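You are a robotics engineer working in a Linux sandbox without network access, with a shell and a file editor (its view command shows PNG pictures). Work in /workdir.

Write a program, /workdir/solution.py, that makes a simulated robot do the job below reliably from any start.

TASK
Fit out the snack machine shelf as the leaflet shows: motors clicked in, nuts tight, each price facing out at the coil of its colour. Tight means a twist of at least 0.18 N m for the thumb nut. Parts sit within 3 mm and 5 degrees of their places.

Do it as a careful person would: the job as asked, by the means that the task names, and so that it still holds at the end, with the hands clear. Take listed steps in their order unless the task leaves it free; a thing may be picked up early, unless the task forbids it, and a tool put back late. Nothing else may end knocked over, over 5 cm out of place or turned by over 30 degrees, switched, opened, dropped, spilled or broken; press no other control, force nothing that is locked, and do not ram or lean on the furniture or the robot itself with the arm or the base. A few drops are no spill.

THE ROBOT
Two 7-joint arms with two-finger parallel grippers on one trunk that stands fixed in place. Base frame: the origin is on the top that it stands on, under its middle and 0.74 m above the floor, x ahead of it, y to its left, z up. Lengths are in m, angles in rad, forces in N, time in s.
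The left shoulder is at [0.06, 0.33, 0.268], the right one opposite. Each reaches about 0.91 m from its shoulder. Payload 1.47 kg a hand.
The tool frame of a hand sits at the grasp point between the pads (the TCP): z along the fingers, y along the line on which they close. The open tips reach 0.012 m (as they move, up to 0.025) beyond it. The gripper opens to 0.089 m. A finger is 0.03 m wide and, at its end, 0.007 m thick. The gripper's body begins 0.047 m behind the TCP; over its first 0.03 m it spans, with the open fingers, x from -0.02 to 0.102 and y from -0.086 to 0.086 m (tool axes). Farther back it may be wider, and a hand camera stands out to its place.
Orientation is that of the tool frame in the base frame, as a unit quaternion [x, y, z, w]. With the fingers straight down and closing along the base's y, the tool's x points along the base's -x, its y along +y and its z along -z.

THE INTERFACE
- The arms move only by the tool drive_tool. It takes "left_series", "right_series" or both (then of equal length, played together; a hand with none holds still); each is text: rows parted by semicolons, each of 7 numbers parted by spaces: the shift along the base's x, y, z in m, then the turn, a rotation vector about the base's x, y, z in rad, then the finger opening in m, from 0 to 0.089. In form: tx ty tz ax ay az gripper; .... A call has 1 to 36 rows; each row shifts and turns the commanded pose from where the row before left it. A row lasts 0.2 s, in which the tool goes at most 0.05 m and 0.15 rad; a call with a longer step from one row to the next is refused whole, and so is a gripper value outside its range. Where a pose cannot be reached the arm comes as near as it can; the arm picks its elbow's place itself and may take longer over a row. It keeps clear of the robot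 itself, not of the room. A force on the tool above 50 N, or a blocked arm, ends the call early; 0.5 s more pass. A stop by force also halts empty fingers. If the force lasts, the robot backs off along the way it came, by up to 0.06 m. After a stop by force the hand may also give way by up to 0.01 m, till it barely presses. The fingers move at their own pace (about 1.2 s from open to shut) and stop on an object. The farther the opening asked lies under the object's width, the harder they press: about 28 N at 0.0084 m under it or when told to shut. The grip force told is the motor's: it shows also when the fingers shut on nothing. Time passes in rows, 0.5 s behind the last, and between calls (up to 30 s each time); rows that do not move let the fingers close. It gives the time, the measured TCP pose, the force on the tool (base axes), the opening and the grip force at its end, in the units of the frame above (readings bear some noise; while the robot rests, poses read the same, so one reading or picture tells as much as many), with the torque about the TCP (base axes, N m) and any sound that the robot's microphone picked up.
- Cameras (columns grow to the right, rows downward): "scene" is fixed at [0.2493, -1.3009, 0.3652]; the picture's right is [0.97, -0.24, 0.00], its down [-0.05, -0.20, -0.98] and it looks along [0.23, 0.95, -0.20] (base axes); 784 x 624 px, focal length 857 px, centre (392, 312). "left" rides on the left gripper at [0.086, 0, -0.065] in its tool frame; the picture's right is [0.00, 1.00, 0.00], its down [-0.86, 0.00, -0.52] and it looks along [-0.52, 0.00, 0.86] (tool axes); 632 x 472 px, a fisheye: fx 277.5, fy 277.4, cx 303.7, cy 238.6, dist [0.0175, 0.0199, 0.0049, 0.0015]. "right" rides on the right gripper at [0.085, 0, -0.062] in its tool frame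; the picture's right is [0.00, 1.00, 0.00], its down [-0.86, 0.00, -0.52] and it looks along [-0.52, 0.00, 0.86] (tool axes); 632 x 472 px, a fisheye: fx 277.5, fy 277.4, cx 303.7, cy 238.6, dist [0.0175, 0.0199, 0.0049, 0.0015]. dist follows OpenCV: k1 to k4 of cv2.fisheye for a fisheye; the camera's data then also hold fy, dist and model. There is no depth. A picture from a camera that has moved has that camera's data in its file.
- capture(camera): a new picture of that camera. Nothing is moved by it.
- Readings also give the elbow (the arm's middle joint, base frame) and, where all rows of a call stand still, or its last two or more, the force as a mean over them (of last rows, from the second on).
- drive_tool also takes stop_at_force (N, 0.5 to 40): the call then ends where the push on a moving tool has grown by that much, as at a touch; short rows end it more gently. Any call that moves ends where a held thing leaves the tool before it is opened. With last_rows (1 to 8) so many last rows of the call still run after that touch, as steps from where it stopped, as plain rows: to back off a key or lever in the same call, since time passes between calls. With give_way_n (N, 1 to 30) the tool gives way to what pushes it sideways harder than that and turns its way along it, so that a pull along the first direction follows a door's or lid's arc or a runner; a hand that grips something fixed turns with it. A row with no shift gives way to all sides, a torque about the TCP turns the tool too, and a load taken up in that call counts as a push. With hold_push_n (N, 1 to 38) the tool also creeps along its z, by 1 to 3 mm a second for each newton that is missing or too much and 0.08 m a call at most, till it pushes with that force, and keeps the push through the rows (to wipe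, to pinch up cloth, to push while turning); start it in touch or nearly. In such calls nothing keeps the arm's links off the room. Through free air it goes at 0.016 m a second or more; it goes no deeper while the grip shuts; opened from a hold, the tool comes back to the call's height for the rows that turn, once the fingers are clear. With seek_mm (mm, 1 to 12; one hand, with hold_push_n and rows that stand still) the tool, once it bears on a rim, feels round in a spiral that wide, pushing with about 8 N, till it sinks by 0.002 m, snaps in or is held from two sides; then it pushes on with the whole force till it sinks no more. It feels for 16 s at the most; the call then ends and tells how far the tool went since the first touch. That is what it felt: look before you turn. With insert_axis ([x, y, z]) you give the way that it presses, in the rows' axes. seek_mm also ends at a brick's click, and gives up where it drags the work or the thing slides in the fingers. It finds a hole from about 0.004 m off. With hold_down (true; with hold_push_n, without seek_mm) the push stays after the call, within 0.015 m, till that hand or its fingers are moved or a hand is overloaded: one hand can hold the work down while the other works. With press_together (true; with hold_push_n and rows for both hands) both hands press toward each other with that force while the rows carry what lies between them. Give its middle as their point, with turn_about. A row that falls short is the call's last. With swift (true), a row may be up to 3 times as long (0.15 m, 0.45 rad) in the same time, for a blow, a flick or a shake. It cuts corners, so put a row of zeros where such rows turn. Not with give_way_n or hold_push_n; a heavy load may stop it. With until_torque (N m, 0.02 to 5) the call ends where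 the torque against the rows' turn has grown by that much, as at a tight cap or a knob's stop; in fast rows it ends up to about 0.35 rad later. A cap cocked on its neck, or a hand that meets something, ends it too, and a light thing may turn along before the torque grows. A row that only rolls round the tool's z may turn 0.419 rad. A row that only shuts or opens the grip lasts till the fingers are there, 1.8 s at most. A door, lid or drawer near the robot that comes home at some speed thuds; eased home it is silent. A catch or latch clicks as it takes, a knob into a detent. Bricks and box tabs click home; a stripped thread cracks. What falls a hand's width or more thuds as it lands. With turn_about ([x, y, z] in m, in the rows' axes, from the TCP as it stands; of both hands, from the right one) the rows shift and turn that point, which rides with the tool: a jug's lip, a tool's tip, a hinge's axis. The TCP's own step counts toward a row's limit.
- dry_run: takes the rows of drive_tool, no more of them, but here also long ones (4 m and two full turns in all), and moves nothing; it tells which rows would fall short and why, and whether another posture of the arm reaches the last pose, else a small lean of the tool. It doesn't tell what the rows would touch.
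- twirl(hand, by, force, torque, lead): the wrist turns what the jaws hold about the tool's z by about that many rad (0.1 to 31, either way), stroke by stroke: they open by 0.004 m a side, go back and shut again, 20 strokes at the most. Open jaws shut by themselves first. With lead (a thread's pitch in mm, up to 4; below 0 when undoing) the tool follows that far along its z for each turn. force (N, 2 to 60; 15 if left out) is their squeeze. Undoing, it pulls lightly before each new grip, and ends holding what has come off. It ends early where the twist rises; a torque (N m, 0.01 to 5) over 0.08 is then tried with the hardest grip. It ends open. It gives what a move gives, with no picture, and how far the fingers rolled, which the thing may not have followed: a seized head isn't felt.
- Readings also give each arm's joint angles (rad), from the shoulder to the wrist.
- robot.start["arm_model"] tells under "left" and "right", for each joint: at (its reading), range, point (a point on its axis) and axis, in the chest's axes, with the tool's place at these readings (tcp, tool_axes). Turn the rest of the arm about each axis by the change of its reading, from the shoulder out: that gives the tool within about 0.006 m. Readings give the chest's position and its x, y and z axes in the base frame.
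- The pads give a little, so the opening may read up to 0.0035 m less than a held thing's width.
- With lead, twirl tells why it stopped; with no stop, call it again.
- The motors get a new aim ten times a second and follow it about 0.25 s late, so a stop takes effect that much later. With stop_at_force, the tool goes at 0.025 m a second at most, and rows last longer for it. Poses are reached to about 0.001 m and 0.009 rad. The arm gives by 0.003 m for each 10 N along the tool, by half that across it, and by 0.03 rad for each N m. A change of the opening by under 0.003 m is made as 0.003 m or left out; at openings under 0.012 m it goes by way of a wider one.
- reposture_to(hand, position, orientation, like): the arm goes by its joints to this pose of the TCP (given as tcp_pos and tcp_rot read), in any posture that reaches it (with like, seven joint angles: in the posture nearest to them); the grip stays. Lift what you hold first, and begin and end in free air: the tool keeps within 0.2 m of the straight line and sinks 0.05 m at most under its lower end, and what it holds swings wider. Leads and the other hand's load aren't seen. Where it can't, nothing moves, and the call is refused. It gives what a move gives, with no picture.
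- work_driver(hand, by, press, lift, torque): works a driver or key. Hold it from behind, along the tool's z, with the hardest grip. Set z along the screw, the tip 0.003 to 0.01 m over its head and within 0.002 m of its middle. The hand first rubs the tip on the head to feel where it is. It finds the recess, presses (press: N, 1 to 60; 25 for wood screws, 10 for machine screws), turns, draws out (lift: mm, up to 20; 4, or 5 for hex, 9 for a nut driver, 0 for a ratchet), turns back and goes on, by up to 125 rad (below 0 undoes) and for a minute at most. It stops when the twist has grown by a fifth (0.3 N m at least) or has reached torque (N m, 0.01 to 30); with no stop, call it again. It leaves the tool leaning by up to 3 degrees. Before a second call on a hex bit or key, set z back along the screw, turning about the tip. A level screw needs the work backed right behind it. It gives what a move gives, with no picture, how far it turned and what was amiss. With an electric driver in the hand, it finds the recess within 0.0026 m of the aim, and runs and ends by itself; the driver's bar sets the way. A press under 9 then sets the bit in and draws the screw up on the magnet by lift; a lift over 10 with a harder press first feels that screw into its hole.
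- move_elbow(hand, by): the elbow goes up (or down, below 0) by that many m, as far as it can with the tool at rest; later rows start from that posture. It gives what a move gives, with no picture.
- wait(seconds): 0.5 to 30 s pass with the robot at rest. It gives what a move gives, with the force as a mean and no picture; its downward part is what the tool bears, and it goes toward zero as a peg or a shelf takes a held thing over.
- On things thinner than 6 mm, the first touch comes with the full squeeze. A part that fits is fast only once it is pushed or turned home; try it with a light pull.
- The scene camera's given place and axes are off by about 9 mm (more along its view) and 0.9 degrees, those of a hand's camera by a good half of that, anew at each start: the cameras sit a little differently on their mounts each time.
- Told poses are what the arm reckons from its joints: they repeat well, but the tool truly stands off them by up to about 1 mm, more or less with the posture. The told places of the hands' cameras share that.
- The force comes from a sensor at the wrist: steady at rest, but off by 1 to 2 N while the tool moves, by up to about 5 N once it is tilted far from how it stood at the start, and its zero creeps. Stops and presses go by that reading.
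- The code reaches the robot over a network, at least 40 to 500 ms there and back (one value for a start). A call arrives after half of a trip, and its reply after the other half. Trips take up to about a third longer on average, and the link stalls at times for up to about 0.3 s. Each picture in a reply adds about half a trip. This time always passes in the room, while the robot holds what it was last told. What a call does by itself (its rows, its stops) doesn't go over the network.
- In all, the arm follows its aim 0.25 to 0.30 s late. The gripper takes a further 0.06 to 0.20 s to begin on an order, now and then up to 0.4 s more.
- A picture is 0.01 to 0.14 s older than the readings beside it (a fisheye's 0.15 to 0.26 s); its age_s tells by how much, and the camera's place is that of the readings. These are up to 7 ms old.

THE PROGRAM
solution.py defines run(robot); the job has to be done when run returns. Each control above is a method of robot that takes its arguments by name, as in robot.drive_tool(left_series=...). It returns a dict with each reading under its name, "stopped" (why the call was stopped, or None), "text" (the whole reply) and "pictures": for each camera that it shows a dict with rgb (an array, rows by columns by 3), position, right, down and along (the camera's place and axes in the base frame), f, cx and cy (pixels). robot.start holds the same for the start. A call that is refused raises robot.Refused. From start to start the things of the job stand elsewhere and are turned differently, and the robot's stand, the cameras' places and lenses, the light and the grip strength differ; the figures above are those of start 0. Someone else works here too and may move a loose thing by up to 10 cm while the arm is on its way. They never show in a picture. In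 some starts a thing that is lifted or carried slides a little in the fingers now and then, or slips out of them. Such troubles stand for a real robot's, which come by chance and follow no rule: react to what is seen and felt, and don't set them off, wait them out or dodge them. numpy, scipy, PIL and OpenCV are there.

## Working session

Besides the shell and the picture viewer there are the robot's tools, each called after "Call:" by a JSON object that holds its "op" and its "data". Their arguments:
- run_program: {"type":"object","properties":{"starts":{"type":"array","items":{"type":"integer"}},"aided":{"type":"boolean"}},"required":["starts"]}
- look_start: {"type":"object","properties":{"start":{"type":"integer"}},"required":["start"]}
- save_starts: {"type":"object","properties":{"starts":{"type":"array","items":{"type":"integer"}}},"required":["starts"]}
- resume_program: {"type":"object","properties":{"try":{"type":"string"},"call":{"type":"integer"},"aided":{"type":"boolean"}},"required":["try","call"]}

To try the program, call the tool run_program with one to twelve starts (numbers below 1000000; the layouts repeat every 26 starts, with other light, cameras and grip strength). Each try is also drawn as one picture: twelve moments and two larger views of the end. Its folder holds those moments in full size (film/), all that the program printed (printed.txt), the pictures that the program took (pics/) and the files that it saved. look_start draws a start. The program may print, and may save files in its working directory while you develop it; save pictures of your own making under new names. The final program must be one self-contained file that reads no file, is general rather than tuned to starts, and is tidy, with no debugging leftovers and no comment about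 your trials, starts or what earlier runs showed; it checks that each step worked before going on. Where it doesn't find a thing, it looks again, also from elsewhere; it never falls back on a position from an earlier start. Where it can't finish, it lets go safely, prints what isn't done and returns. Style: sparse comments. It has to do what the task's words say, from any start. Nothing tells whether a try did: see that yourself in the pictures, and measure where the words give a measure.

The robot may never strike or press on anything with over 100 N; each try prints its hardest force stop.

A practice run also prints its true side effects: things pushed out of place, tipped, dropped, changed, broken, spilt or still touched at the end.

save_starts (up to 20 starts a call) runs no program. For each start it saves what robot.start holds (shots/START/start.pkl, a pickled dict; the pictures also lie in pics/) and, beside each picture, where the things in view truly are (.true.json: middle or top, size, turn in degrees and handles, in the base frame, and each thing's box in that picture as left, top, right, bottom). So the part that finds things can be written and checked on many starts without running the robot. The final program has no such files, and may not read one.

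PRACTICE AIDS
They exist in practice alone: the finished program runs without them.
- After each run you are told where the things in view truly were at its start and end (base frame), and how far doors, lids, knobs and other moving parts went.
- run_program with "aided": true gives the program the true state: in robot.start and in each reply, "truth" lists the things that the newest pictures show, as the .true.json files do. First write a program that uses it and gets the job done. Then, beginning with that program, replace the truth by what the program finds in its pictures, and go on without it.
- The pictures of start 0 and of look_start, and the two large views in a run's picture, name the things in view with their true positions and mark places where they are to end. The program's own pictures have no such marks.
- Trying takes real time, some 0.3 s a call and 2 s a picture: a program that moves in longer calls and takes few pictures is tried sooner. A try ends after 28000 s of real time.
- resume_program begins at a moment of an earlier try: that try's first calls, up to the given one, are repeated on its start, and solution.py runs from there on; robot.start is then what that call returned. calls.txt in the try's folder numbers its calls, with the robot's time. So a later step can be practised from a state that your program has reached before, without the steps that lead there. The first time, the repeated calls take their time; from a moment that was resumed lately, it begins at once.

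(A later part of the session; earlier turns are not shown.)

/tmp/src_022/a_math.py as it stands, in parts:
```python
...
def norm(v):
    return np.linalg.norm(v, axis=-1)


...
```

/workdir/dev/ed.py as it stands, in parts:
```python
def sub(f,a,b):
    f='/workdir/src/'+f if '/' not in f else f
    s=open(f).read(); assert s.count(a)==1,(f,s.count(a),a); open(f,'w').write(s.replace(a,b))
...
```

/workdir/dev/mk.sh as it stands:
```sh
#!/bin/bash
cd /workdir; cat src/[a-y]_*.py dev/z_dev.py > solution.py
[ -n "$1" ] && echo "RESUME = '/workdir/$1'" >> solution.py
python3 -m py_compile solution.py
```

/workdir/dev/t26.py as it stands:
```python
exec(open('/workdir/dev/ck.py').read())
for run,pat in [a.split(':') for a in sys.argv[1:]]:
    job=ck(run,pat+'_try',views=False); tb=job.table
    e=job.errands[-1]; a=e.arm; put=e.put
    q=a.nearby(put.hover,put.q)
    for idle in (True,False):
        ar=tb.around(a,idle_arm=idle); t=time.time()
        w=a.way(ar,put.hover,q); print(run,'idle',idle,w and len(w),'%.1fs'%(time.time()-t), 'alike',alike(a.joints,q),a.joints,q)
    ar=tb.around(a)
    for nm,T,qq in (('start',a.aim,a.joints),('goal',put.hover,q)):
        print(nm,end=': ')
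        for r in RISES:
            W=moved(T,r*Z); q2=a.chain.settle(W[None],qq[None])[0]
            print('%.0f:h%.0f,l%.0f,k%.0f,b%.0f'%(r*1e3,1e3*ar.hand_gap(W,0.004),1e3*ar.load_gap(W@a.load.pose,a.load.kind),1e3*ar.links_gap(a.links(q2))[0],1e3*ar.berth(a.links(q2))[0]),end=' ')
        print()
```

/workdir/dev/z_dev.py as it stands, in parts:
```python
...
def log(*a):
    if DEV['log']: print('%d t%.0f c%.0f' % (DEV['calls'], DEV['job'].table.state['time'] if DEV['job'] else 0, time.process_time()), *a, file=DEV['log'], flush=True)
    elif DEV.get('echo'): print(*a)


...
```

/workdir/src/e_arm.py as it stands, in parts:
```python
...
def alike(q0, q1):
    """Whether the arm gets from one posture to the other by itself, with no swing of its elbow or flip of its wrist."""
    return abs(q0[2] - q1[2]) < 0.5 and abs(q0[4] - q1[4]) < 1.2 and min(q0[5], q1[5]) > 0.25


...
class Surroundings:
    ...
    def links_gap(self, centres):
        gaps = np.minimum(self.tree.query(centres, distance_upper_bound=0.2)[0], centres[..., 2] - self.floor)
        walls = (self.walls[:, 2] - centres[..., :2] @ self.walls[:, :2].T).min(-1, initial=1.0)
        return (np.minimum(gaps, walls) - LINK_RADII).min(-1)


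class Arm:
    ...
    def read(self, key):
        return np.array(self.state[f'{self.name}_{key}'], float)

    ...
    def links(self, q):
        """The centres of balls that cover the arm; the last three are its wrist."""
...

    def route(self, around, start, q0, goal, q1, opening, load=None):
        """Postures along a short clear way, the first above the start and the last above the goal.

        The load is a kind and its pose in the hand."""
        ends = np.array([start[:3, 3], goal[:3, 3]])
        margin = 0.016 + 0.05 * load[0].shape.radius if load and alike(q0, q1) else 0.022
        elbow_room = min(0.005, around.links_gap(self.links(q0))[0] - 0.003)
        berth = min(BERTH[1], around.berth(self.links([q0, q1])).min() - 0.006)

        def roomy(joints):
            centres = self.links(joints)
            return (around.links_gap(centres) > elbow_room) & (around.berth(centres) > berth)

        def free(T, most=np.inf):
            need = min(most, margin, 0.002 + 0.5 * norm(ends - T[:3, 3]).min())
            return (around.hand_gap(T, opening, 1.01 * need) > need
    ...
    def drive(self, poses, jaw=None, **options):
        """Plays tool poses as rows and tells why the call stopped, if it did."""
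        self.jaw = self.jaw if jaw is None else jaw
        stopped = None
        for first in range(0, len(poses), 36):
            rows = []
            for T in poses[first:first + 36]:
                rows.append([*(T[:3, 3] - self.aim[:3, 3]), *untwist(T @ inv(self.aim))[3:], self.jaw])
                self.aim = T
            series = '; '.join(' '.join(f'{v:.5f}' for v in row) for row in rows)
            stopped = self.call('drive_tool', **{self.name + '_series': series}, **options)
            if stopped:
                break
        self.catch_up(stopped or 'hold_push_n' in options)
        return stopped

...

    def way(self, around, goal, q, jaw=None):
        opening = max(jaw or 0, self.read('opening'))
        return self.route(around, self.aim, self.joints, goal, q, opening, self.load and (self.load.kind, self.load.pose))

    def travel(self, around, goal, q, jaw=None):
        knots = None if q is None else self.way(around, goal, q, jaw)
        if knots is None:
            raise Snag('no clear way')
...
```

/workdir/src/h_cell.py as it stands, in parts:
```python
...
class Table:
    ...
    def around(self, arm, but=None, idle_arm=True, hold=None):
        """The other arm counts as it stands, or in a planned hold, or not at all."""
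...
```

```bash
cd /workdir && grep -c REFUSED runs/02[0135]_*/log.txt | grep -v ":0"; grep -h -B2 -A1 REFUSED runs/02[0135]_*/log.txt | cut -c1-130 | head -50; awk '$1>=150 && $1<=200' runs/025_start54/log.txt | grep -v "snap \(left\|right\)" | grep -v "repos" | cut -c1-170 | head -40
```

```text
runs/020_start10/log.txt:3
runs/020_start12/log.txt:2
runs/020_start4/log.txt:2
runs/020_start7/log.txt:1
runs/021_start32/log.txt:1
runs/021_start36/log.txt:1
runs/025_start69/log.txt:3
227 t533 c89 SNAG in bring no clear way
227 t533 c89 ATTEMPT 3 motor
229 t535 c89   ! reposture_to REFUSED it found no way there; nothing moved
230 t535 c89   . drive r 5r  [399.6, -473.4, 74.7] F [0.8, 1.2, -0.9] op 39.9   
--
253 t604 c114   . drive r 3r {'stop_at_force': 14} [391.0, -473.8, 49.6] F [0.3, 2.1, -1.2] op 39.9   
254 t605 c114   . drive r 4r  [390.2, -473.4, 139.9] F [0.3, 1.5, -1.3] op 39.9   
255 t608 c114   ! reposture_to REFUSED it found no way there; nothing moved
256 t608 c115   . drive r 16r  [505.1, -144.7, 165.0] F [0.5, 1.7, -1.6] op 39.9   
--
302 t724 c126   . drive r 3r {'stop_at_force': 14} [143.1, -705.7, 51.7] F [0.0, 1.1, -1.2] op 39.9   
303 t726 c126   . drive r 3r  [142.6, -705.8, 122.2] F [-0.1, 1.1, -1.0] op 39.9   
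304 t728 c126   ! reposture_to REFUSED it found no way there; nothing moved
305 t728 c126   . drive r 28r  [167.8, -705.1, 61.6] F [-0.1, 0.8, -1.1] op 39.9   
--
214 t503 c105   . drive r 3r {'stop_at_force': 14} [435.4, -274.5, 52.6] F [-0.2, -0.1, -1.3] op 40.0   
215 t504 c105   . drive r 5r  [434.9, -274.2, 172.4] F [0.1, -0.3, -1.0] op 40.0   
216 t506 c105   ! reposture_to REFUSED it found no way there; nothing moved
217 t506 c105   . drive r 25r  [480.2, -235.5, 60.8] F [0.0, -0.3, -0.8] op 40.0   
--
256 t600 c116   . drive r 4r {'stop_at_force': 14} [268.1, -316.1, 52.4] F [0.1, -0.1, -1.4] op 40.0   
257 t602 c117   . drive r 7r  [306.1, -275.5, 146.2] F [0.0, -0.3, -1.2] op 40.0   
258 t605 c117   ! reposture_to REFUSED it found no way there; nothing moved
259 t605 c117   . drive r 24r  [389.9, -460.6, 61.4] F [0.0, -0.3, -1.1] op 40.0   
--
181 t410 c160   . drive r 3r {'stop_at_force': 14} [315.3, -334.2, 53.1] F [-0.5, -0.8, -2.0] op 40.0   
182 t411 c160   . drive r 3r  [315.6, -334.3, 122.9] F [-0.4, -0.5, -1.8] op 40.0   
183 t413 c160   ! reposture_to REFUSED it found no way there; nothing moved
184 t413 c160   . drive r 25r  [524.6, -239.9, 75.8] F [-0.3, 0.2, -1.0] op 40.0   
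--
223 t496 c170   . drive r 3r {'stop_at_force': 14} [412.7, -535.8, 52.0] F [-0.5, -0.3, -1.7] op 40.0   
224 t498 c170   . drive r 3r  [412.7, -536.7, 122.3] F [-0.6, -0.3, -1.7] op 40.0   
225 t500 c170   ! reposture_to REFUSED it found no way there; nothing moved
226 t500 c170   . drive r 36r  [420.5, -566.1, 176.9] F [-1.1, -0.1, -1.4] op 40.0   
--
233 t497 c118   . drive r 4r {'stop_at_force': 14} [363.6, -580.5, 50.0] F [-0.2, 0.2, -1.7] op 39.9   
234 t499 c118   . drive r 4r  [364.1, -580.5, 140.7] F [-0.2, 0.1, -1.7] op 39.9   
235 t500 c118   ! reposture_to REFUSED it found no way there; nothing moved
236 t500 c118   . drive r 20r  [401.8, -596.0, 78.5] F [-0.1, 0.4, -1.1] op 39.9   
--
207 t426 c102   . drive r 3r {'stop_at_force': 14} [601.7, -236.9, 50.5] F [2.0, -0.5, -0.8] op 40.0   
208 t427 c103   . drive r 5r  [601.2, -238.2, 170.3] F [2.1, -0.3, -1.4] op 40.0   
209 t429 c103   ! reposture_to REFUSED it found no way there; nothing moved
210 t429 c103   . drive r 31r  [542.6, -323.8, 79.0] F [0.9, -2.0, -2.4] op 40.0   
--
179 t388 c88   . drive r 1r  [397.8, -472.0, 40.9] F [0.8, 0.8, 0.9] op 40.0   
180 t390 c88   . drive r 4r {'stop_at_force': 14} [397.3, -471.0, 52.6] F [1.0, 1.0, -0.4] op 40.0   
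181 t391 c88   ! reposture_to REFUSED it found no way there; nothing moved
182 t391 c88   . drive r 25r  [350.8, -726.6, 60.9] F [-2.0, -0.6, -1.0] op 40.0   
--
150 t286 c67   . drive r 1r  [499.2, -154.6, 162.2] F [0.1, 0.3, -0.2] op 50.4   
150 t287 c67 ATTEMPT 3 motor
150 t287 c90 PLAN motor rest pick right g92 c3.2 gape64 back85 put right g92 c9.4 gape64 back85 lift24 
151 t287 c91   . drive l 8r  [465.2, 221.4, 359.4] F [0.8, -0.5, -0.1] op 50.0   
154 t317 c91   . drive r 2r  [453.2, -432.8, 97.6] F [-0.3, 0.0, 0.6] op 64.4   
156 t320 c91 refit True motor [-0.0, 0.0, 0.1] [1.3 0.3 0. ] ERR [1.0, -0.0, -1.0] yaw-0 tilt 90/90
157 t320 c92   . drive r 1r  [453.2, -432.9, 97.6] F [-0.3, 0.1, 0.5] op 64.4   
158 t321 c92   . drive r 17r {'stop_at_force': 5} [494.2, -416.0, 54.3] F [-0.5, 0.3, 0.2] op 64.4   
159 t325 c92   . drive r 12r {'stop_at_force': 5} [510.8, -410.7, 38.1] F [-0.4, 0.2, 0.2] op 64.4   
160 t328 c92   . drive r 1r  [510.8, -410.9, 38.1] F [-0.5, 0.1, 0.3] op 0.0   
161 t330 c92   . drive r 1r  [510.7, -410.6, 38.0] F [-0.6, -0.1, 0.1] op 64.0   
162 t332 c92   . drive r 6r  [453.7, -432.7, 98.1] F [-0.7, -0.2, 0.2] op 64.0   
162 t334 c92 LOSE motor
162 t334 c92 SNAG in take the grasp missed
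162 t334 c92 ATTEMPT 3 motor
165 t337 c92   . drive r 2r  [539.9, -442.6, 161.0] F [0.2, -0.1, 0.4] op 88.8   
167 t340 c93 search motor m503 l25 e0.66 c0.83 x266  ERR [-0.0, 0.0, -0.0] yaw0 tilt 90/90
169 t343 c94   . drive r 2r  [462.7, -420.3, 112.5] F [0.0, 0.2, 0.2] op 88.8   
171 t345 c95 search motor m1271 l152 e0.69 c0.85 x580  ERR [-1.0, -0.0, -1.0] yaw-0 tilt 90/90
171 t345 c95 stands rack ERR [-0.0, -1.0, -0.0] yaw-0 tilt 0/0 holder ERR [-0.0, -0.0, -0.0] yaw0 tilt 0/0
171 t345 c106 PLAN motor rest pick right g94 c9.4 gape64 back85 put right g94 c16.6 gape64 back85 lift24 
172 t345 c106   . drive r 7r  [462.6, -420.4, 272.5] F [0.1, -0.1, 0.1] op 88.8   
177 t369 c106   . drive r 3r  [204.9, -341.7, 77.5] F [0.4, -0.6, -0.4] op 64.0   
179 t372 c106 refit True motor [-0.0, -0.0, -0.3] [-0.4 -0.9 -0. ] ERR [0.0, -0.0, -1.0] yaw-0 tilt 90/90
180 t372 c106   . drive r 1r  [204.9, -341.8, 77.5] F [0.4, -0.6, -0.3] op 64.0   
181 t373 c106   . drive r 17r {'stop_at_force': 5} [199.7, -360.0, 66.0] F [0.3, -0.4, -0.6] op 64.0   
182 t375 c106   . drive r 32r {'stop_at_force': 5} [200.5, -360.7, 66.0] F [0.3, -0.5, -0.5] op 64.0   
183 t382 c106   . drive r 1r  [200.5, -360.7, 66.0] F [0.1, -0.6, -0.6] op 70.0   
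184 t383 c106   . drive r 2r  [204.0, -342.6, 77.1] F [0.3, -0.8, -0.3] op 70.0   
184 t384 c106 LOSE motor
184 t384 c106 SNAG in take the grasp missed
184 t384 c106 ATTEMPT 3 motor
185 t384 c107   . drive r 3r  [204.9, -342.8, 128.0] F [0.3, -0.3, -0.4] op 70.0   
189 t390 c107   . drive r 9r  [220.1, -413.6, 160.9] F [0.2, -0.4, 0.1] op 88.8   
191 t394 c107 search motor m546 l45 e0.84 c0.85 x215  ERR [-1.0, -0.0, -1.0] yaw0 tilt 90/90
194 t400 c108   . drive r 2r  [191.2, -446.8, 112.8] F [0.2, 0.3, 0.0] op 88.8   
196 t403 c109 search motor m1225 l85 e0.61 c0.84 x536  ERR [-1.0, -0.0, -1.0] yaw1 tilt 90/90
196 t403 c109 stands rack ERR [-0.0, -1.0, -0.0] yaw-0 tilt 0/0 holder ERR [-0.0, -0.0, -0.0] yaw0 tilt 0/0
196 t403 c126 PLAN motor rest pick right g92 c5.2 gape64 back85 put right g92 c11.5 gape64 back85 lift24 
199 t425 c127   . drive r 2r  [372.1, -447.4, 97.9] F [-0.4, 0.0, 0.7] op 64.0   
```

```bash
cd /workdir && cat > /tmp/e.py <<'EOF'
exec(open('/workdir/dev/ed.py').read())
sub('e_arm.py','''    return abs(q0[2] - q1[2]) < 0.5 and abs(q0[4] - q1[4]) < 1.2 and min(q0[5], q1[5]) > 0.25
''','''    return (np.abs(q0 - q1)[[2, 4, 6]] < (0.5, 1.2, 2.6)).all() and min(q0[5], q1[5]) > 0.25 and max(q0[3], q1[3]) < 2.9
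''')
sub('e_arm.py','''    def route(self, around, start, q0, goal, q1, opening, load=None):''','''    def route(self, around, start, q0, goal, q1, opening, load=None, squeeze=0.0):''')
sub('e_arm.py','''        margin = 0.016 + 0.05 * load[0].shape.radius if load and alike(q0, q1) else 0.022
        elbow_room = min(0.005, around.links_gap(self.links(q0))[0] - 0.003)
''','''        margin = (0.016 + 0.05 * load[0].shape.radius if load and alike(q0, q1) else 0.022) - squeeze
        elbow_room = min(0.005, around.links_gap(self.links(q0))[0] - 0.003) - squeeze
''')
sub('e_arm.py','''    def way(self, around, goal, q, jaw=None):
        opening = max(jaw or 0, self.read('opening'))
        return self.route(around, self.aim, self.joints, goal, q, opening, self.load and (self.load.kind, self.load.pose))

    def travel(self, around, goal, q, jaw=None):
        knots = None if q is None else self.way(around, goal, q, jaw)
''','''    def way(self, around, goal, q, jaw=None, squeeze=0.0):
        opening, load = max(jaw or 0, self.read('opening')), self.load and (self.load.kind, self.load.pose)
        return self.route(around, self.aim, self.joints, goal, q, opening, load, squeeze)

    def travel(self, around, goal, q, jaw=None, replans=2):
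        knots = None if q is None else self.way(around, goal, q, jaw) or self.way(around, goal, q, jaw, 0.01)
''')
sub('e_arm.py','''                    rows = []
                    if self.reposture''','''                    rows = []
                    if replans and np.abs(self.joints - a).max() > 0.7:
                        return self.travel(around, goal, q, jaw, replans - 1)
                    if self.reposture''')
EOF
python3 /tmp/e.py; OMP_NUM_THREADS=1 python3 dev/t26.py 025_start68:0133 025_start66:0131 025_start69:0140 | grep "idle True"; sed -i 's/w=a.way(ar,put.hover,q)/w=a.way(ar,put.hover,q,None,0.01)/' dev/t26.py;  OMP_NUM_THREADS=1 python3 dev/t26.py 025_start68:0133 025_start66:0131 025_start69:0140 | grep "idle True"; awk '/ATTEMPT 3 /{p=1} /ATTEMPT 4 /{p=0} p' runs/025_start65/log.txt | grep -v "snap \(left\|right\)" | grep -v "repos\|  \. drive . [0-9]*r  " | cut -c1-190
```

```text
025_start68 idle True None 0.0s alike False [ 1.67 -0.71  0.26  3.07  0.05  1.    2.61] [ 1.09  0.8   0.    1.21 -0.26  1.24  2.01]
025_start66 idle True None 0.5s alike False [ 1.87 -0.76  0.24  3.1  -0.02  0.98  2.4 ] [ 1.15  0.83  0.    1.16 -0.26  1.26  2.02]
025_start69 idle True None 0.6s alike False [ 1.7  -0.6   0.19  3.02 -0.12  0.88  2.37] [ 0.83  0.39  0.    1.9   0.35  0.85 -1.65]
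025_start68 idle True 3 0.2s alike False [ 1.67 -0.71  0.26  3.07  0.05  1.    2.61] [ 1.09  0.8   0.    1.21 -0.26  1.24  2.01]
025_start66 idle True 3 0.3s alike False [ 1.87 -0.76  0.24  3.1  -0.02  0.98  2.4 ] [ 1.15  0.83  0.    1.16 -0.26  1.26  2.02]
025_start69 idle True 3 0.3s alike False [ 1.7  -0.6   0.19  3.02 -0.12  0.88  2.37] [ 0.83  0.39  0.    1.9   0.35  0.85 -1.65]
188 t450 c95 ATTEMPT 3 motor
188 t450 c100 PLAN motor rest pick left g38 c0.3 gape64 back85 put left g38 c3.0 gape64 back85 lift24 ONWARD right g0 c1.4 gape44 back85 [354.4, -59.0, 235.1] r[43.6, -13.5, -32.6]
198 t476 c101 refit True motor [0.0, -0.0, 0.0] [ 0.3 -0.3 -0. ] ERR [0.0, 0.0, -1.0] yaw0 tilt 90/90
200 t478 c101   . drive l 16r {'stop_at_force': 5} [362.7, -280.8, 65.9] F [-0.2, 0.3, 0.3] op 64.0   
201 t482 c101   . drive l 13r {'stop_at_force': 5} [363.0, -282.3, 43.1] F [0.1, 0.0, 0.4] op 64.0   
203 t488 c101   . drive l 3r {'stop_at_force': 14} [363.4, -282.4, 56.1] F [-0.1, 0.2, 0.2] op 40.2   
206 t496 c102 gauge_load  [ 3.   0.5 11.5] [0.1, 8.5, -0.1] ERR [2.0, 1.0, -0.0] yaw0 tilt 54/45
212 t506 c102   . drive r 16r {'stop_at_force': 5} [316.5, -113.9, 300.9] F [-1.1, -1.3, -0.4] op 36.3   
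213 t510 c102   . drive r 13r {'stop_at_force': 5} [325.9, -100.0, 286.0] F [-2.7, -4.0, 2.2] op 36.3   
230 t544 c105 gauge_load SIDE [0.1 0.6 1.2] [0.0, -0.0, 0.0] ERR [3.0, 3.0, -1.0] yaw-0 tilt 0/8
230 t544 c105 gauge_shelf 0.67 [-0.2, -0.1, -0.0] r[0.0, -0.0, 0.2] view [-0.   0.  -0.1]
232 t546 c105   . drive r 9r {'stop_at_force': 5} [396.6, -11.2, 96.1] F [-1.3, -0.8, 3.7] op 25.0   
233 t549 c105   . drive r 12r {'stop_at_force': 5} [396.5, -11.2, 96.1] F [-1.0, -0.5, 1.0] op 25.0  stopped in row 3 (right hand): the force on the tool changed by as much as was asked; the
233 t551 c105 lower short 19.2 off [-0.3  0.3 19.2]
234 t551 c105   . drive r 5r {'hold_push_n': 10, 'seek_mm': 4} [396.2, -7.1, 95.1] F [-2.9, -0.7, 9.0] op 25.4   : [[1.0, 0.0, 0.0001], [0.0, 1.0, 0.0], [-0.0001, 0.0, 1.0]]
250 t598 c108 gauge_load SIDE [-4.2 -0.3  3.5] [0.9, -2.9, 0.5] ERR [5.0, 0.0, -5.0] yaw-0 tilt 3/8
250 t598 c109 gauge_shelf 0.67 [-0.1, 0.0, -0.0] r[0.0, -0.0, -0.0] view [-0.  -0.  -0.1]
252 t601 c109   . drive r 9r {'stop_at_force': 5} [395.1, -10.9, 98.8] F [-0.5, 0.0, 0.2] op 25.4   
253 t604 c109   . drive r 12r {'stop_at_force': 5} [395.3, -10.5, 96.8] F [-0.5, -0.4, 0.5] op 25.4  stopped in row 5 (right hand): the force on the tool changed by as much as was asked; the
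253 t606 c109 lower short 16.2 off [ 0.4  0.4 16.2]
254 t606 c109   . drive r 5r {'hold_push_n': 10, 'seek_mm': 4} [397.4, -7.7, 86.5] F [-0.8, -0.6, 0.7] op 25.4  stopped in row 5 (right hand): it sank and bears again, or is held from two si
255 t615 c109   . drive r 4r {'stop_at_force': 5} [397.9, -6.7, 86.6] F [-0.6, -0.4, 0.6] op 25.4  stopped in row 3 (right hand): the force on the tool changed by as much as was asked; the c
269 t644 c111 gauge_load SIDE [-0.   0.3 -0.1] [0.0, -0.0, 0.0] ERR [5.0, 0.0, -4.0] yaw-0 tilt 1/7
269 t644 c111 gauge_shelf 0.66 [-0.2, 0.0, -0.0] r[0.0, -0.0, 0.0] view [-0.   0.  -0.1]
271 t646 c111   . drive r 9r {'stop_at_force': 5} [394.2, -11.2, 97.9] F [-0.3, 0.0, 0.2] op 25.0   
272 t649 c111   . drive r 11r {'stop_at_force': 5} [394.7, -10.4, 97.2] F [-0.5, -0.4, 0.6] op 25.0  stopped in row 4 (right hand): the force on the tool changed by as much as was asked; the
272 t651 c111 lower short 16.7 off [ 0.1  0.4 16.7]
273 t651 c111   . drive r 5r {'hold_push_n': 10, 'seek_mm': 4} [399.3, -10.5, 79.6] F [-0.8, -0.9, 3.5] op 24.6  stopped in row 5 (right hand): it sank and bears again, or is held from two s
```

```bash
cd /workdir && cat > dev/gl.py <<'EOF'
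import re,sys,glob,numpy as np
n=0
for f in sorted(sum([glob.glob(a+'/log.txt') for a in sys.argv[1:]],[])):
    kind=None
    for l in open(f):
        if 'PLAN' in l: kind=' '.join(l.split('PLAN ')[1].split(' pick ')[0].split())+' '+l.split(' pick ')[1].split()[1]
        if 'gauge_load' in l and 'ERR' in l:
            n+=1
            v=[np.array([float(x) for x in re.split('[ ,]+',m.strip())]) for m in re.findall(r'\[([^\]]*)\]',l)]
            if np.linalg.norm(v[0])>3 or np.linalg.norm(v[2])>3.2: print(f.split('/')[1],l.split()[0],kind,'SIDE' if 'SIDE' in l else '','moved',v[0],'rot',v[1],'err',v[2],l.split()[-1])
print(n)
EOF
python3 dev/gl.py runs/025_* runs/021_* | cut -c1-150
```

```text
021_start32 82 divider final g35  moved [ 0.  0. -0.] rot [-0.  0. -0.] err [-0.  1.  5.] 0/4
021_start32 94 divider final g35 SIDE moved [ 1.5 -0.5  5.1] rot [0.6 4.6 0.1] err [-0.  1. -1.] 5/4
021_start35 407 yellow price tag final g5  moved [ 0.9 -0.2  2.5] rot [-0.  0.  0.] err [-0.  4. -3.] 0/0
021_start35 421 yellow price tag final g5 SIDE moved [ 2.8  0.3 -3.6] rot [-0.  -0.3 -0. ] err [-0.  0. -1.] 0/0
021_start36 190 motor rest g43  moved [-3.8  0.1  2.2] rot [ 0.  0. -0.] err [0. 0. 0.] 0/0
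021_start40 417 yellow coil rest g33  moved [3.3 0.5 0.6] rot [-1.3  8.2  0.7] err [-1.  1. -0.] 82/91
025_start58 131 divider final g9  moved [ 0.   0.  -0.1] rot [ 0.  0. -0.] err [-2. -3.  0.] 1/1
025_start65 206 motor rest g38  moved [ 3.   0.5 11.5] rot [ 0.1  8.5 -0.1] err [ 2.  1. -0.] 54/45
025_start65 230 motor rest g38 SIDE moved [0.1 0.6 1.2] rot [ 0. -0.  0.] err [ 3.  3. -1.] 0/8
025_start65 250 motor rest g38 SIDE moved [-4.2 -0.3  3.5] rot [ 0.9 -2.9  0.5] err [ 5.  0. -5.] 3/8
025_start65 269 motor rest g38 SIDE moved [-0.   0.3 -0.1] rot [ 0. -0.  0.] err [ 5.  0. -4.] 1/7
025_start66 247 motor final g0  moved [-0.1  0.2  7.4] rot [-0.  0.  0.] err [-1. -0.  1.] 0/1
025_start66 288 motor final g0  moved [0.4 0.2 3.3] rot [-0. -0.  0.] err [0. 1. 0.] 0/0
025_start68 107 divider final g14 SIDE moved [-0.8  0.3  3. ] rot [ 0.1 -0.1  0.1] err [ 0.  0. -1.] 0/1
025_start68 246 motor rest g92  moved [-1.9  0.   2.9] rot [-0.5 -7.4  0. ] err [-1. -1. -0.] 7/4
025_start68 323 motor final g1  moved [-0.   0.2  3.1] rot [-0.  0. -0.] err [ 1. -1.  2.] 1/3
025_start68 430 cover final g10  moved [-0.7  0.2  4.3] rot [-0.  -0.2 -0. ] err [-1. -1. -1.] 0/0
236
```

```bash
cd /workdir && dev/mk.sh && cp -r src /tmp/src_026
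```

```text
(no output)
```

Call:
{"op": "run_program", "data": {"starts": [70,71,72,73,74,75,76,77], "aided": true}}

```text
start 70: the program ran to its end; ended at 1452 s after 587 calls; force stops 0; side effects: none; picture: runs/026_start70/film.png
truly, at the start (base frame, m): snack machine shelf middle [0.332, -0.092, 0.039], turned -45.0 degrees; lane divider middle [-0.108, 0.15, 0.036], turned -23.0 degrees; lane divider middle [-0.068, 0.133, 0.036], turned -23.0 degrees; red snack coil middle [0.16, 0.093, 0.028], turned -46.0 degrees; red price tag middle [0.511, -0.273, 0.021], turned -33.0 degrees; yellow snack coil middle [0.119, 0.172, 0.028], turned -51.0 degrees; yellow price tag middle [0.451, -0.365, 0.021], turned -33.0 degrees; green snack coil middle [0.273, 0.095, 0.028], turned -43.0 degrees; green price tag middle [0.481, -0.319, 0.021], turned -33.0 degrees; motor cover middle [0.683, -0.188, 0.011], turned -147.0 degrees; coil motor middle [0.301, -0.324, 0.02], turned -175.0 degrees; coil motor middle [0.409, -0.253, 0.02], turned 139.0 degrees; coil motor middle [0.522, -0.128, 0.029], turned -70.0 degrees; thumb nut middle [0.463, -0.464, 0.008], turned 8.0 degrees; thumb nut middle [0.506, -0.424, 0.008], turned 48.0 degrees; leaflet middle [0.547, 0.123, 0.133], turned -45.0 degrees
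truly, at the end (base frame, m): snack machine shelf middle [0.332, -0.092, 0.039], turned -45.0 degrees; lane divider middle [0.345, -0.131, 0.034], turned -45.0 degrees; lane divider middle [0.294, -0.08, 0.034], turned -45.0 degrees; red snack coil middle [0.277, -0.045, 0.034], turned -45.0 degrees; red price tag middle [0.197, -0.126, 0.026], turned -45.0 degrees; yellow snack coil middle [0.328, -0.095, 0.034], turned -45.0 degrees; yellow price tag middle [0.248, -0.176, 0.026], turned -45.0 degrees; green snack coil middle [0.38, -0.146, 0.034], turned -45.0 degrees; green price tag middle [0.299, -0.228, 0.026], turned -45.0 degrees; motor cover middle [0.406, -0.02, 0.074], turned -45.0 degrees; coil motor middle [0.402, -0.022, 0.035], turned -45.0 degrees; coil motor middle [0.453, -0.073, 0.035], turned -45.0 degrees; coil motor middle [0.351, 0.029, 0.035], turned -45.0 degrees; thumb nut middle [0.43, -0.045, 0.075], turned 10.0 degrees; thumb nut middle [0.379, 0.006, 0.075], turned 51.0 degrees; price tag holder middle [0.481, -0.319, 0.008], turned -33.0 degrees
motor: the grasp missed
thumb nut: it is not in its seat
All parts are fitted.

start 71: the program ran to its end; ended at 1409 s after 535 calls; force stops 0; side effects: none; picture: runs/026_start71/film.png
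truly, at the start (base frame, m): snack machine shelf middle [0.403, -0.163, 0.039], turned -45.0 degrees; lane divider middle [0.037, 0.172, 0.036], turned -42.0 degrees; lane divider middle [0.069, 0.142, 0.036], turned -42.0 degrees; red snack coil middle [0.232, 0.015, 0.028], turned -46.0 degrees; red price tag middle [0.599, -0.408, 0.021], turned -47.0 degrees; yellow snack coil middle [0.178, 0.108, 0.028], turned -38.0 degrees; yellow price tag middle [0.519, -0.484, 0.021], turned -47.0 degrees; green snack coil middle [0.318, -0.014, 0.028], turned -44.0 degrees; green price tag middle [0.559, -0.446, 0.021], turned -47.0 degrees; motor cover middle [0.752, -0.285, 0.011], turned 16.0 degrees; coil motor middle [0.355, -0.437, 0.02], turned -136.0 degrees; coil motor middle [0.411, -0.396, 0.02], turned 133.0 degrees; coil motor middle [0.526, -0.326, 0.029], turned -11.0 degrees; thumb nut middle [0.485, -0.558, 0.008], turned -13.0 degrees; thumb nut middle [0.597, -0.57, 0.008], turned -155.0 degrees; leaflet middle [0.573, 0.064, 0.133], turned -46.0 degrees
truly, at the end (base frame, m): snack machine shelf middle [0.403, -0.163, 0.039], turned -45.0 degrees; lane divider middle [0.415, -0.202, 0.034], turned -45.0 degrees; lane divider middle [0.364, -0.151, 0.034], turned -45.0 degrees; red snack coil middle [0.349, -0.115, 0.034], turned -45.0 degrees; red price tag middle [0.268, -0.197, 0.026], turned -45.0 degrees; yellow snack coil middle [0.399, -0.166, 0.034], turned -45.0 degrees; yellow price tag middle [0.319, -0.247, 0.026], turned -45.0 degrees; green snack coil middle [0.45, -0.217, 0.034], turned -45.0 degrees; green price tag middle [0.369, -0.298, 0.026], turned -45.0 degrees; motor cover middle [0.476, -0.091, 0.074], turned -45.0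 degrees; coil motor middle [0.524, -0.144, 0.035], turned -45.0 degrees; coil motor middle [0.473, -0.093, 0.035], turned -45.0 degrees; coil motor middle [0.422, -0.042, 0.035], turned -45.0 degrees; thumb nut middle [0.45, -0.065, 0.075], turned 4.0 degrees; thumb nut middle [0.501, -0.116, 0.075], turned -139.0 degrees; price tag holder middle [0.558, -0.447, 0.008], turned -47.0 degrees
thumb nut: the nut does not get tight
All parts are fitted.

start 72: the program ran to its end; ended at 1253 s after 507 calls; force stops 0; side effects: none; picture: runs/026_start72/film.png
truly, at the start (base frame, m): snack machine shelf middle [0.37, -0.1, 0.039], turned -90.0 degrees; lane divider middle [0.375, 0.38, 0.036], turned -96.0 degrees; lane divider middle [0.371, 0.336, 0.036], turned -96.0 degrees; red snack coil middle [0.535, 0.263, 0.028], turned 175.0 degrees; red price tag middle [0.364, -0.385, 0.021], turned -89.0 degrees; yellow snack coil middle [0.313, 0.259, 0.028], turned -86.0 degrees; yellow price tag middle [0.254, -0.387, 0.021], turned -89.0 degrees; green snack coil middle [0.304, 0.069, 0.028], turned -96.0 degrees; green price tag middle [0.309, -0.386, 0.021], turned -89.0 degrees; motor cover middle [0.477, -0.449, 0.011], turned -81.0 degrees; coil motor middle [0.171, -0.15, 0.02], turned 164.0 degrees; coil motor middle [0.258, -0.293, 0.029], turned -83.0 degrees; coil motor middle [0.516, -0.264, 0.02], turned -113.0 degrees; thumb nut middle [0.326, -0.54, 0.008], turned 70.0 degrees; thumb nut middle [0.382, -0.484, 0.008], turned 155.0 degrees; price tag holder middle [0.309, -0.386, 0.008], turned -89.0 degrees
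truly, at the end (base frame, m): snack machine shelf middle [0.37, -0.1, 0.039], turned -90.0 degrees; lane divider middle [0.35, -0.136, 0.034], turned -90.0 degrees; lane divider middle [0.35, -0.064, 0.034], turned -90.0 degrees; red snack coil middle [0.365, -0.029, 0.034], turned -90.0 degrees; red price tag middle [0.25, -0.028, 0.026], turned -90.0 degrees; yellow snack coil middle [0.365, -0.1, 0.034], turned -90.0 degrees; yellow price tag middle [0.25, -0.099, 0.026], turned -90.0 degrees; green snack coil middle [0.365, -0.171, 0.034], turned -90.0 degrees; green price tag middle [0.25, -0.171, 0.026], turned -90.0 degrees; motor cover middle [0.472, -0.101, 0.074], turned -90.0 degrees; coil motor middle [0.468, -0.172, 0.035], turned -90.0 degrees; coil motor middle [0.468, -0.028, 0.035], turned -90.0 degrees; coil motor middle [0.468, -0.1, 0.036], turned -89.0 degrees; thumb nut middle [0.472, -0.064, 0.075], turned 62.0 degrees; thumb nut middle [0.472, -0.136, 0.075], turned 159.0 degrees; price tag holder middle [0.31, -0.386, 0.008], turned -89.0 degrees
motor: something has moved
thumb nut: the grasp missed
All parts are fitted.

start 73: the program ran to its end; ended at 1331 s after 511 calls; force stops 0; side effects: none; picture: runs/026_start73/film.png
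truly, at the start (base frame, m): snack machine shelf middle [0.419, -0.134, 0.039], turned -42.0 degrees; lane divider middle [0.103, 0.157, 0.036], turned -47.0 degrees; lane divider middle [0.133, 0.124, 0.036], turned -47.0 degrees; red snack coil middle [0.193, 0.031, 0.028], turned -55.0 degrees; red price tag middle [0.523, -0.431, 0.021], turned -62.0 degrees; yellow snack coil middle [0.338, 0.212, 0.028], turned 142.0 degrees; yellow price tag middle [0.426, -0.483, 0.021], turned -62.0 degrees; green snack coil middle [0.282, -0.043, 0.028], turned -45.0 degrees; green price tag middle [0.474, -0.457, 0.021], turned -62.0 degrees; motor cover middle [0.754, -0.478, 0.011], turned -139.0 degrees; coil motor middle [0.337, -0.389, 0.02], turned 153.0 degrees; coil motor middle [0.449, -0.339, 0.02], turned 170.0 degrees; coil motor middle [0.565, -0.247, 0.02], turned -132.0 degrees; thumb nut middle [0.575, -0.472, 0.008], turned 120.0 degrees; thumb nut middle [0.595, -0.36, 0.008], turned -99.0 degrees; leaflet middle [0.62, 0.038, 0.133], turned -42.0 degrees
truly, at the end (base frame, m): snack machine shelf middle [0.419, -0.135, 0.039], turned -42.0 degrees; lane divider middle [0.433, -0.173, 0.034], turned -42.0 degrees; lane divider middle [0.379, -0.125, 0.034], turned -42.0 degrees; red snack coil middle [0.361, -0.091, 0.034], turned -42.0 degrees; red price tag middle [0.284, -0.175, 0.026], turned -42.0 degrees; yellow snack coil middle [0.415, -0.138, 0.034], turned -42.0 degrees; yellow price tag middle [0.338, -0.223, 0.026], turned -42.0 degrees; green snack coil middle [0.468, -0.186, 0.034], turned -42.0 degrees; green price tag middle [0.392, -0.272, 0.026], turned -42.0 degrees; motor cover middle [0.488, -0.059, 0.074], turned 139.0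 degrees; coil motor middle [0.538, -0.109, 0.035], turned -42.0 degrees; coil motor middle [0.484, -0.061, 0.035], turned -42.0 degrees; coil motor middle [0.431, -0.013, 0.035], turned -42.0 degrees; thumb nut middle [0.513, -0.083, 0.075], turned 132.0 degrees; thumb nut middle [0.46, -0.035, 0.075], turned -110.0 degrees; price tag holder middle [0.473, -0.457, 0.008], turned -62.0 degrees
All parts are fitted.

start 74: the program ran to its end; ended at 1523 s after 590 calls; force stops 0; side effects: none; picture: runs/026_start74/film.png
truly, at the start (base frame, m): snack machine shelf middle [0.409, -0.159, 0.039], turned -48.0 degrees; lane divider middle [0.117, 0.217, 0.036], turned -42.0 degrees; lane divider middle [0.15, 0.187, 0.036], turned -42.0 degrees; red snack coil middle [0.212, 0.002, 0.028], turned -44.0 degrees; red price tag middle [0.564, -0.437, 0.021], turned -53.0 degrees; yellow snack coil middle [0.214, 0.135, 0.028], turned -52.0 degrees; yellow price tag middle [0.477, -0.504, 0.021], turned -53.0 degrees; green snack coil middle [0.278, -0.052, 0.028], turned -49.0 degrees; green price tag middle [0.521, -0.471, 0.021], turned -53.0 degrees; motor cover middle [0.779, -0.208, 0.011], turned 140.0 degrees; coil motor middle [0.384, -0.44, 0.02], turned -127.0 degrees; coil motor middle [0.467, -0.37, 0.029], turned -13.0 degrees; coil motor middle [0.579, -0.239, 0.02], turned -82.0 degrees; thumb nut middle [0.731, -0.518, 0.008], turned -48.0 degrees; thumb nut middle [0.616, -0.33, 0.008], turned -154.0 degrees; leaflet middle [0.554, 0.045, 0.133], turned -45.0 degrees
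truly, at the end (base frame, m): snack machine shelf middle [0.409, -0.158, 0.039], turned -48.0 degrees; lane divider middle [0.419, -0.198, 0.034], turned -48.0 degrees; lane divider middle [0.371, -0.145, 0.034], turned -48.0 degrees; red snack coil middle [0.357, -0.108, 0.034], turned -48.0 degrees; red price tag middle [0.272, -0.186, 0.026], turned -48.0 degrees; yellow snack coil middle [0.406, -0.161, 0.034], turned -48.0 degrees; yellow price tag middle [0.32, -0.238, 0.026], turned -48.0 degrees; green snack coil middle [0.453, -0.214, 0.034], turned -48.0 degrees; green price tag middle [0.368, -0.292, 0.026], turned -48.0 degrees; motor cover middle [0.486, -0.09, 0.074], turned 132.0 degrees; coil motor middle [0.482, -0.092, 0.035], turned -48.0 degrees; coil motor middle [0.53, -0.146, 0.035], turned -48.0 degrees; coil motor middle [0.434, -0.039, 0.035], turned -48.0 degrees; thumb nut middle [0.509, -0.117, 0.075], turned 1.0 degrees; thumb nut middle [0.461, -0.063, 0.075], turned -148.0 degrees; price tag holder middle [0.52, -0.472, 0.008], turned -53.0 degrees
divider: something has moved
motor: stopped in row 5 (right hand): the held thing left the tool; the commanded pose is now the measured one
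motor: stopped in row 5 (right hand): the held thing left the tool; the commanded pose is now the measured one
All parts are fitted.

start 75: the program ran to its end; ended at 1349 s after 563 calls; force stops 0; side effects: none; picture: runs/026_start75/film.png
truly, at the start (base frame, m): snack machine shelf middle [0.393, -0.106, 0.039], turned -42.0 degrees; lane divider middle [-0.029, 0.177, 0.036], turned -28.0 degrees; lane divider middle [0.01, 0.156, 0.036], turned -28.0 degrees; red snack coil middle [0.181, 0.059, 0.028], turned -47.0 degrees; red price tag middle [0.54, -0.318, 0.021], turned -43.0 degrees; yellow snack coil middle [0.162, 0.157, 0.028], turned -49.0 degrees; yellow price tag middle [0.466, -0.399, 0.021], turned -43.0 degrees; green snack coil middle [0.257, 0.014, 0.028], turned -43.0 degrees; green price tag middle [0.503, -0.359, 0.021], turned -43.0 degrees; motor cover middle [0.659, -0.349, 0.011], turned 47.0 degrees; coil motor middle [0.406, -0.333, 0.02], turned 94.0 degrees; coil motor middle [0.452, -0.268, 0.029], turned -51.0 degrees; coil motor middle [0.595, -0.226, 0.02], turned -61.0 degrees; thumb nut middle [0.531, -0.435, 0.008], turned -60.0 degrees; thumb nut middle [0.601, -0.518, 0.008], turned 14.0 degrees; leaflet middle [0.582, 0.067, 0.133], turned -43.0 degrees
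truly, at the end (base frame, m): snack machine shelf middle [0.393, -0.105, 0.039], turned -42.0 degrees; lane divider middle [0.407, -0.144, 0.034], turned -42.0 degrees; lane divider middle [0.354, -0.096, 0.034], turned -42.0 degrees; red snack coil middle [0.336, -0.061, 0.034], turned -42.0 degrees; red price tag middle [0.26, -0.146, 0.026], turned -42.0 degrees; yellow snack coil middle [0.39, -0.109, 0.034], turned -42.0 degrees; yellow price tag middle [0.313, -0.194, 0.026], turned -42.0 degrees; green snack coil middle [0.445, -0.158, 0.034], turned -41.0 degrees; green price tag middle [0.366, -0.242, 0.026], turned -42.0 degrees; motor cover middle [0.463, -0.03, 0.074], turned 138.0 degrees; coil motor middle [0.513, -0.08, 0.036], turned -42.0 degrees; coil motor middle [0.406, 0.016, 0.035], turned -42.0 degrees; coil motor middle [0.459, -0.032, 0.035], turned -42.0 degrees; thumb nut middle [0.435, -0.006, 0.075], turned -69.0 degrees; thumb nut middle [0.488, -0.054, 0.075], turned 19.0 degrees; price tag holder middle [0.504, -0.358, 0.008], turned -42.0 degrees
green coil: it is not in its seat
All parts are fitted.

start 76: the program ran to its end; ended at 1781 s after 743 calls; force stops 0; side effects: none; picture: runs/026_start76/film.png
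truly, at the start (base frame, m): snack machine shelf middle [0.339, -0.294, 0.039], turned -88.0 degrees; lane divider middle [0.434, 0.2, 0.036], turned -70.0 degrees; lane divider middle [0.449, 0.159, 0.036], turned -70.0 degrees; red snack coil middle [0.369, -0.045, 0.028], turned -90.0 degrees; red price tag middle [0.441, -0.583, 0.021], turned -102.0 degrees; yellow snack coil middle [0.395, 0.046, 0.028], turned -98.0 degrees; yellow price tag middle [0.333, -0.561, 0.021], turned -102.0 degrees; green snack coil middle [0.361, -0.121, 0.028], turned -92.0 degrees; green price tag middle [0.387, -0.572, 0.021], turned -102.0 degrees; motor cover middle [0.537, -0.668, 0.011], turned -76.0 degrees; coil motor middle [0.206, -0.505, 0.02], turned -94.0 degrees; coil motor middle [0.358, -0.475, 0.02], turned -120.0 degrees; coil motor middle [0.474, -0.485, 0.02], turned 103.0 degrees; thumb nut middle [0.12, -0.454, 0.008], turned 109.0 degrees; thumb nut middle [0.407, -0.667, 0.008], turned -179.0 degrees; leaflet middle [0.657, -0.234, 0.133], turned -86.0 degrees
truly, at the end (base frame, m): snack machine shelf middle [0.337, -0.295, 0.039], turned -88.0 degrees; lane divider middle [0.319, -0.332, 0.034], turned -88.0 degrees; lane divider middle [0.316, -0.26, 0.034], turned -88.0 degrees; red snack coil middle [0.33, -0.223, 0.034], turned -88.0 degrees; red price tag middle [0.214, -0.227, 0.026], turned -87.0 degrees; yellow snack coil middle [0.332, -0.295, 0.034], turned -88.0 degrees; yellow price tag middle [0.299, -0.848, 0.003], turned -96.0 degrees; green snack coil middle [0.336, -0.368, 0.034], turned -87.0 degrees; green price tag middle [0.387, -0.572, 0.021], turned -102.0 degrees; motor cover middle [0.439, -0.292, 0.074], turned -87.0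 degrees; coil motor middle [0.438, -0.363, 0.035], turned -88.0 degrees; coil motor middle [0.435, -0.291, 0.036], turned -87.0 degrees; coil motor middle [0.433, -0.219, 0.035], turned -88.0 degrees; thumb nut middle [0.44, -0.327, 0.075], turned 101.0 degrees; thumb nut middle [0.437, -0.255, 0.075], turned -176.0 degrees; price tag holder middle [0.387, -0.572, 0.008], turned -102.0 degrees
Stopped: the yellow price tag cannot be fitted
Not done: yellow price tag, green price tag

start 77: the program ran to its end; ended at 1187 s after 481 calls; force stops 0; side effects: none; picture: runs/026_start77/film.png
truly, at the start (base frame, m): snack machine shelf middle [0.4, -0.15, 0.039], turned -46.0 degrees; lane divider middle [0.152, 0.231, 0.036], turned -42.0 degrees; lane divider middle [0.185, 0.202, 0.036], turned -42.0 degrees; red snack coil middle [0.206, 0.011, 0.028], turned -48.0 degrees; red price tag middle [0.619, -0.355, 0.021], turned -43.0 degrees; yellow snack coil middle [0.153, 0.07, 0.028], turned -45.0 degrees; yellow price tag middle [0.544, -0.435, 0.021], turned -43.0 degrees; green snack coil middle [0.266, -0.047, 0.028], turned -47.0 degrees; green price tag middle [0.582, -0.395, 0.021], turned -43.0 degrees; motor cover middle [0.77, -0.274, 0.011], turned -152.0 degrees; coil motor middle [0.43, -0.494, 0.02], turned 61.0 degrees; coil motor middle [0.481, -0.311, 0.02], turned 84.0 degrees; coil motor middle [0.557, -0.238, 0.029], turned -59.0 degrees; thumb nut middle [0.668, -0.518, 0.008], turned 140.0 degrees; thumb nut middle [0.693, -0.474, 0.008], turned -145.0 degrees; leaflet middle [0.535, 0.085, 0.133], turned -40.0 degrees
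truly, at the end (base frame, m): snack machine shelf middle [0.4, -0.15, 0.039], turned -46.0 degrees; lane divider middle [0.411, -0.19, 0.034], turned -46.0 degrees; lane divider middle [0.361, -0.138, 0.034], turned -46.0 degrees; red snack coil middle [0.346, -0.101, 0.034], turned -46.0 degrees; red price tag middle [0.264, -0.181, 0.026], turned -46.0 degrees; yellow snack coil middle [0.396, -0.153, 0.034], turned -46.0 degrees; yellow price tag middle [0.313, -0.233, 0.026], turned -47.0 degrees; green snack coil middle [0.445, -0.205, 0.034], turned -46.0 degrees; green price tag middle [0.362, -0.285, 0.026], turned -46.0 degrees; motor cover middle [0.475, -0.079, 0.074], turned 134.0 degrees; coil motor middle [0.521, -0.134, 0.035], turned -46.0 degrees; coil motor middle [0.471, -0.082, 0.035], turned -46.0 degrees; coil motor middle [0.421, -0.03, 0.035], turned -46.0 degrees; thumb nut middle [0.498, -0.105, 0.075], turned -158.0 degrees; thumb nut middle [0.449, -0.053, 0.075], turned -84.0 degrees; price tag holder middle [0.582, -0.395, 0.008], turned -43.0 degrees
All parts are fitted.
```

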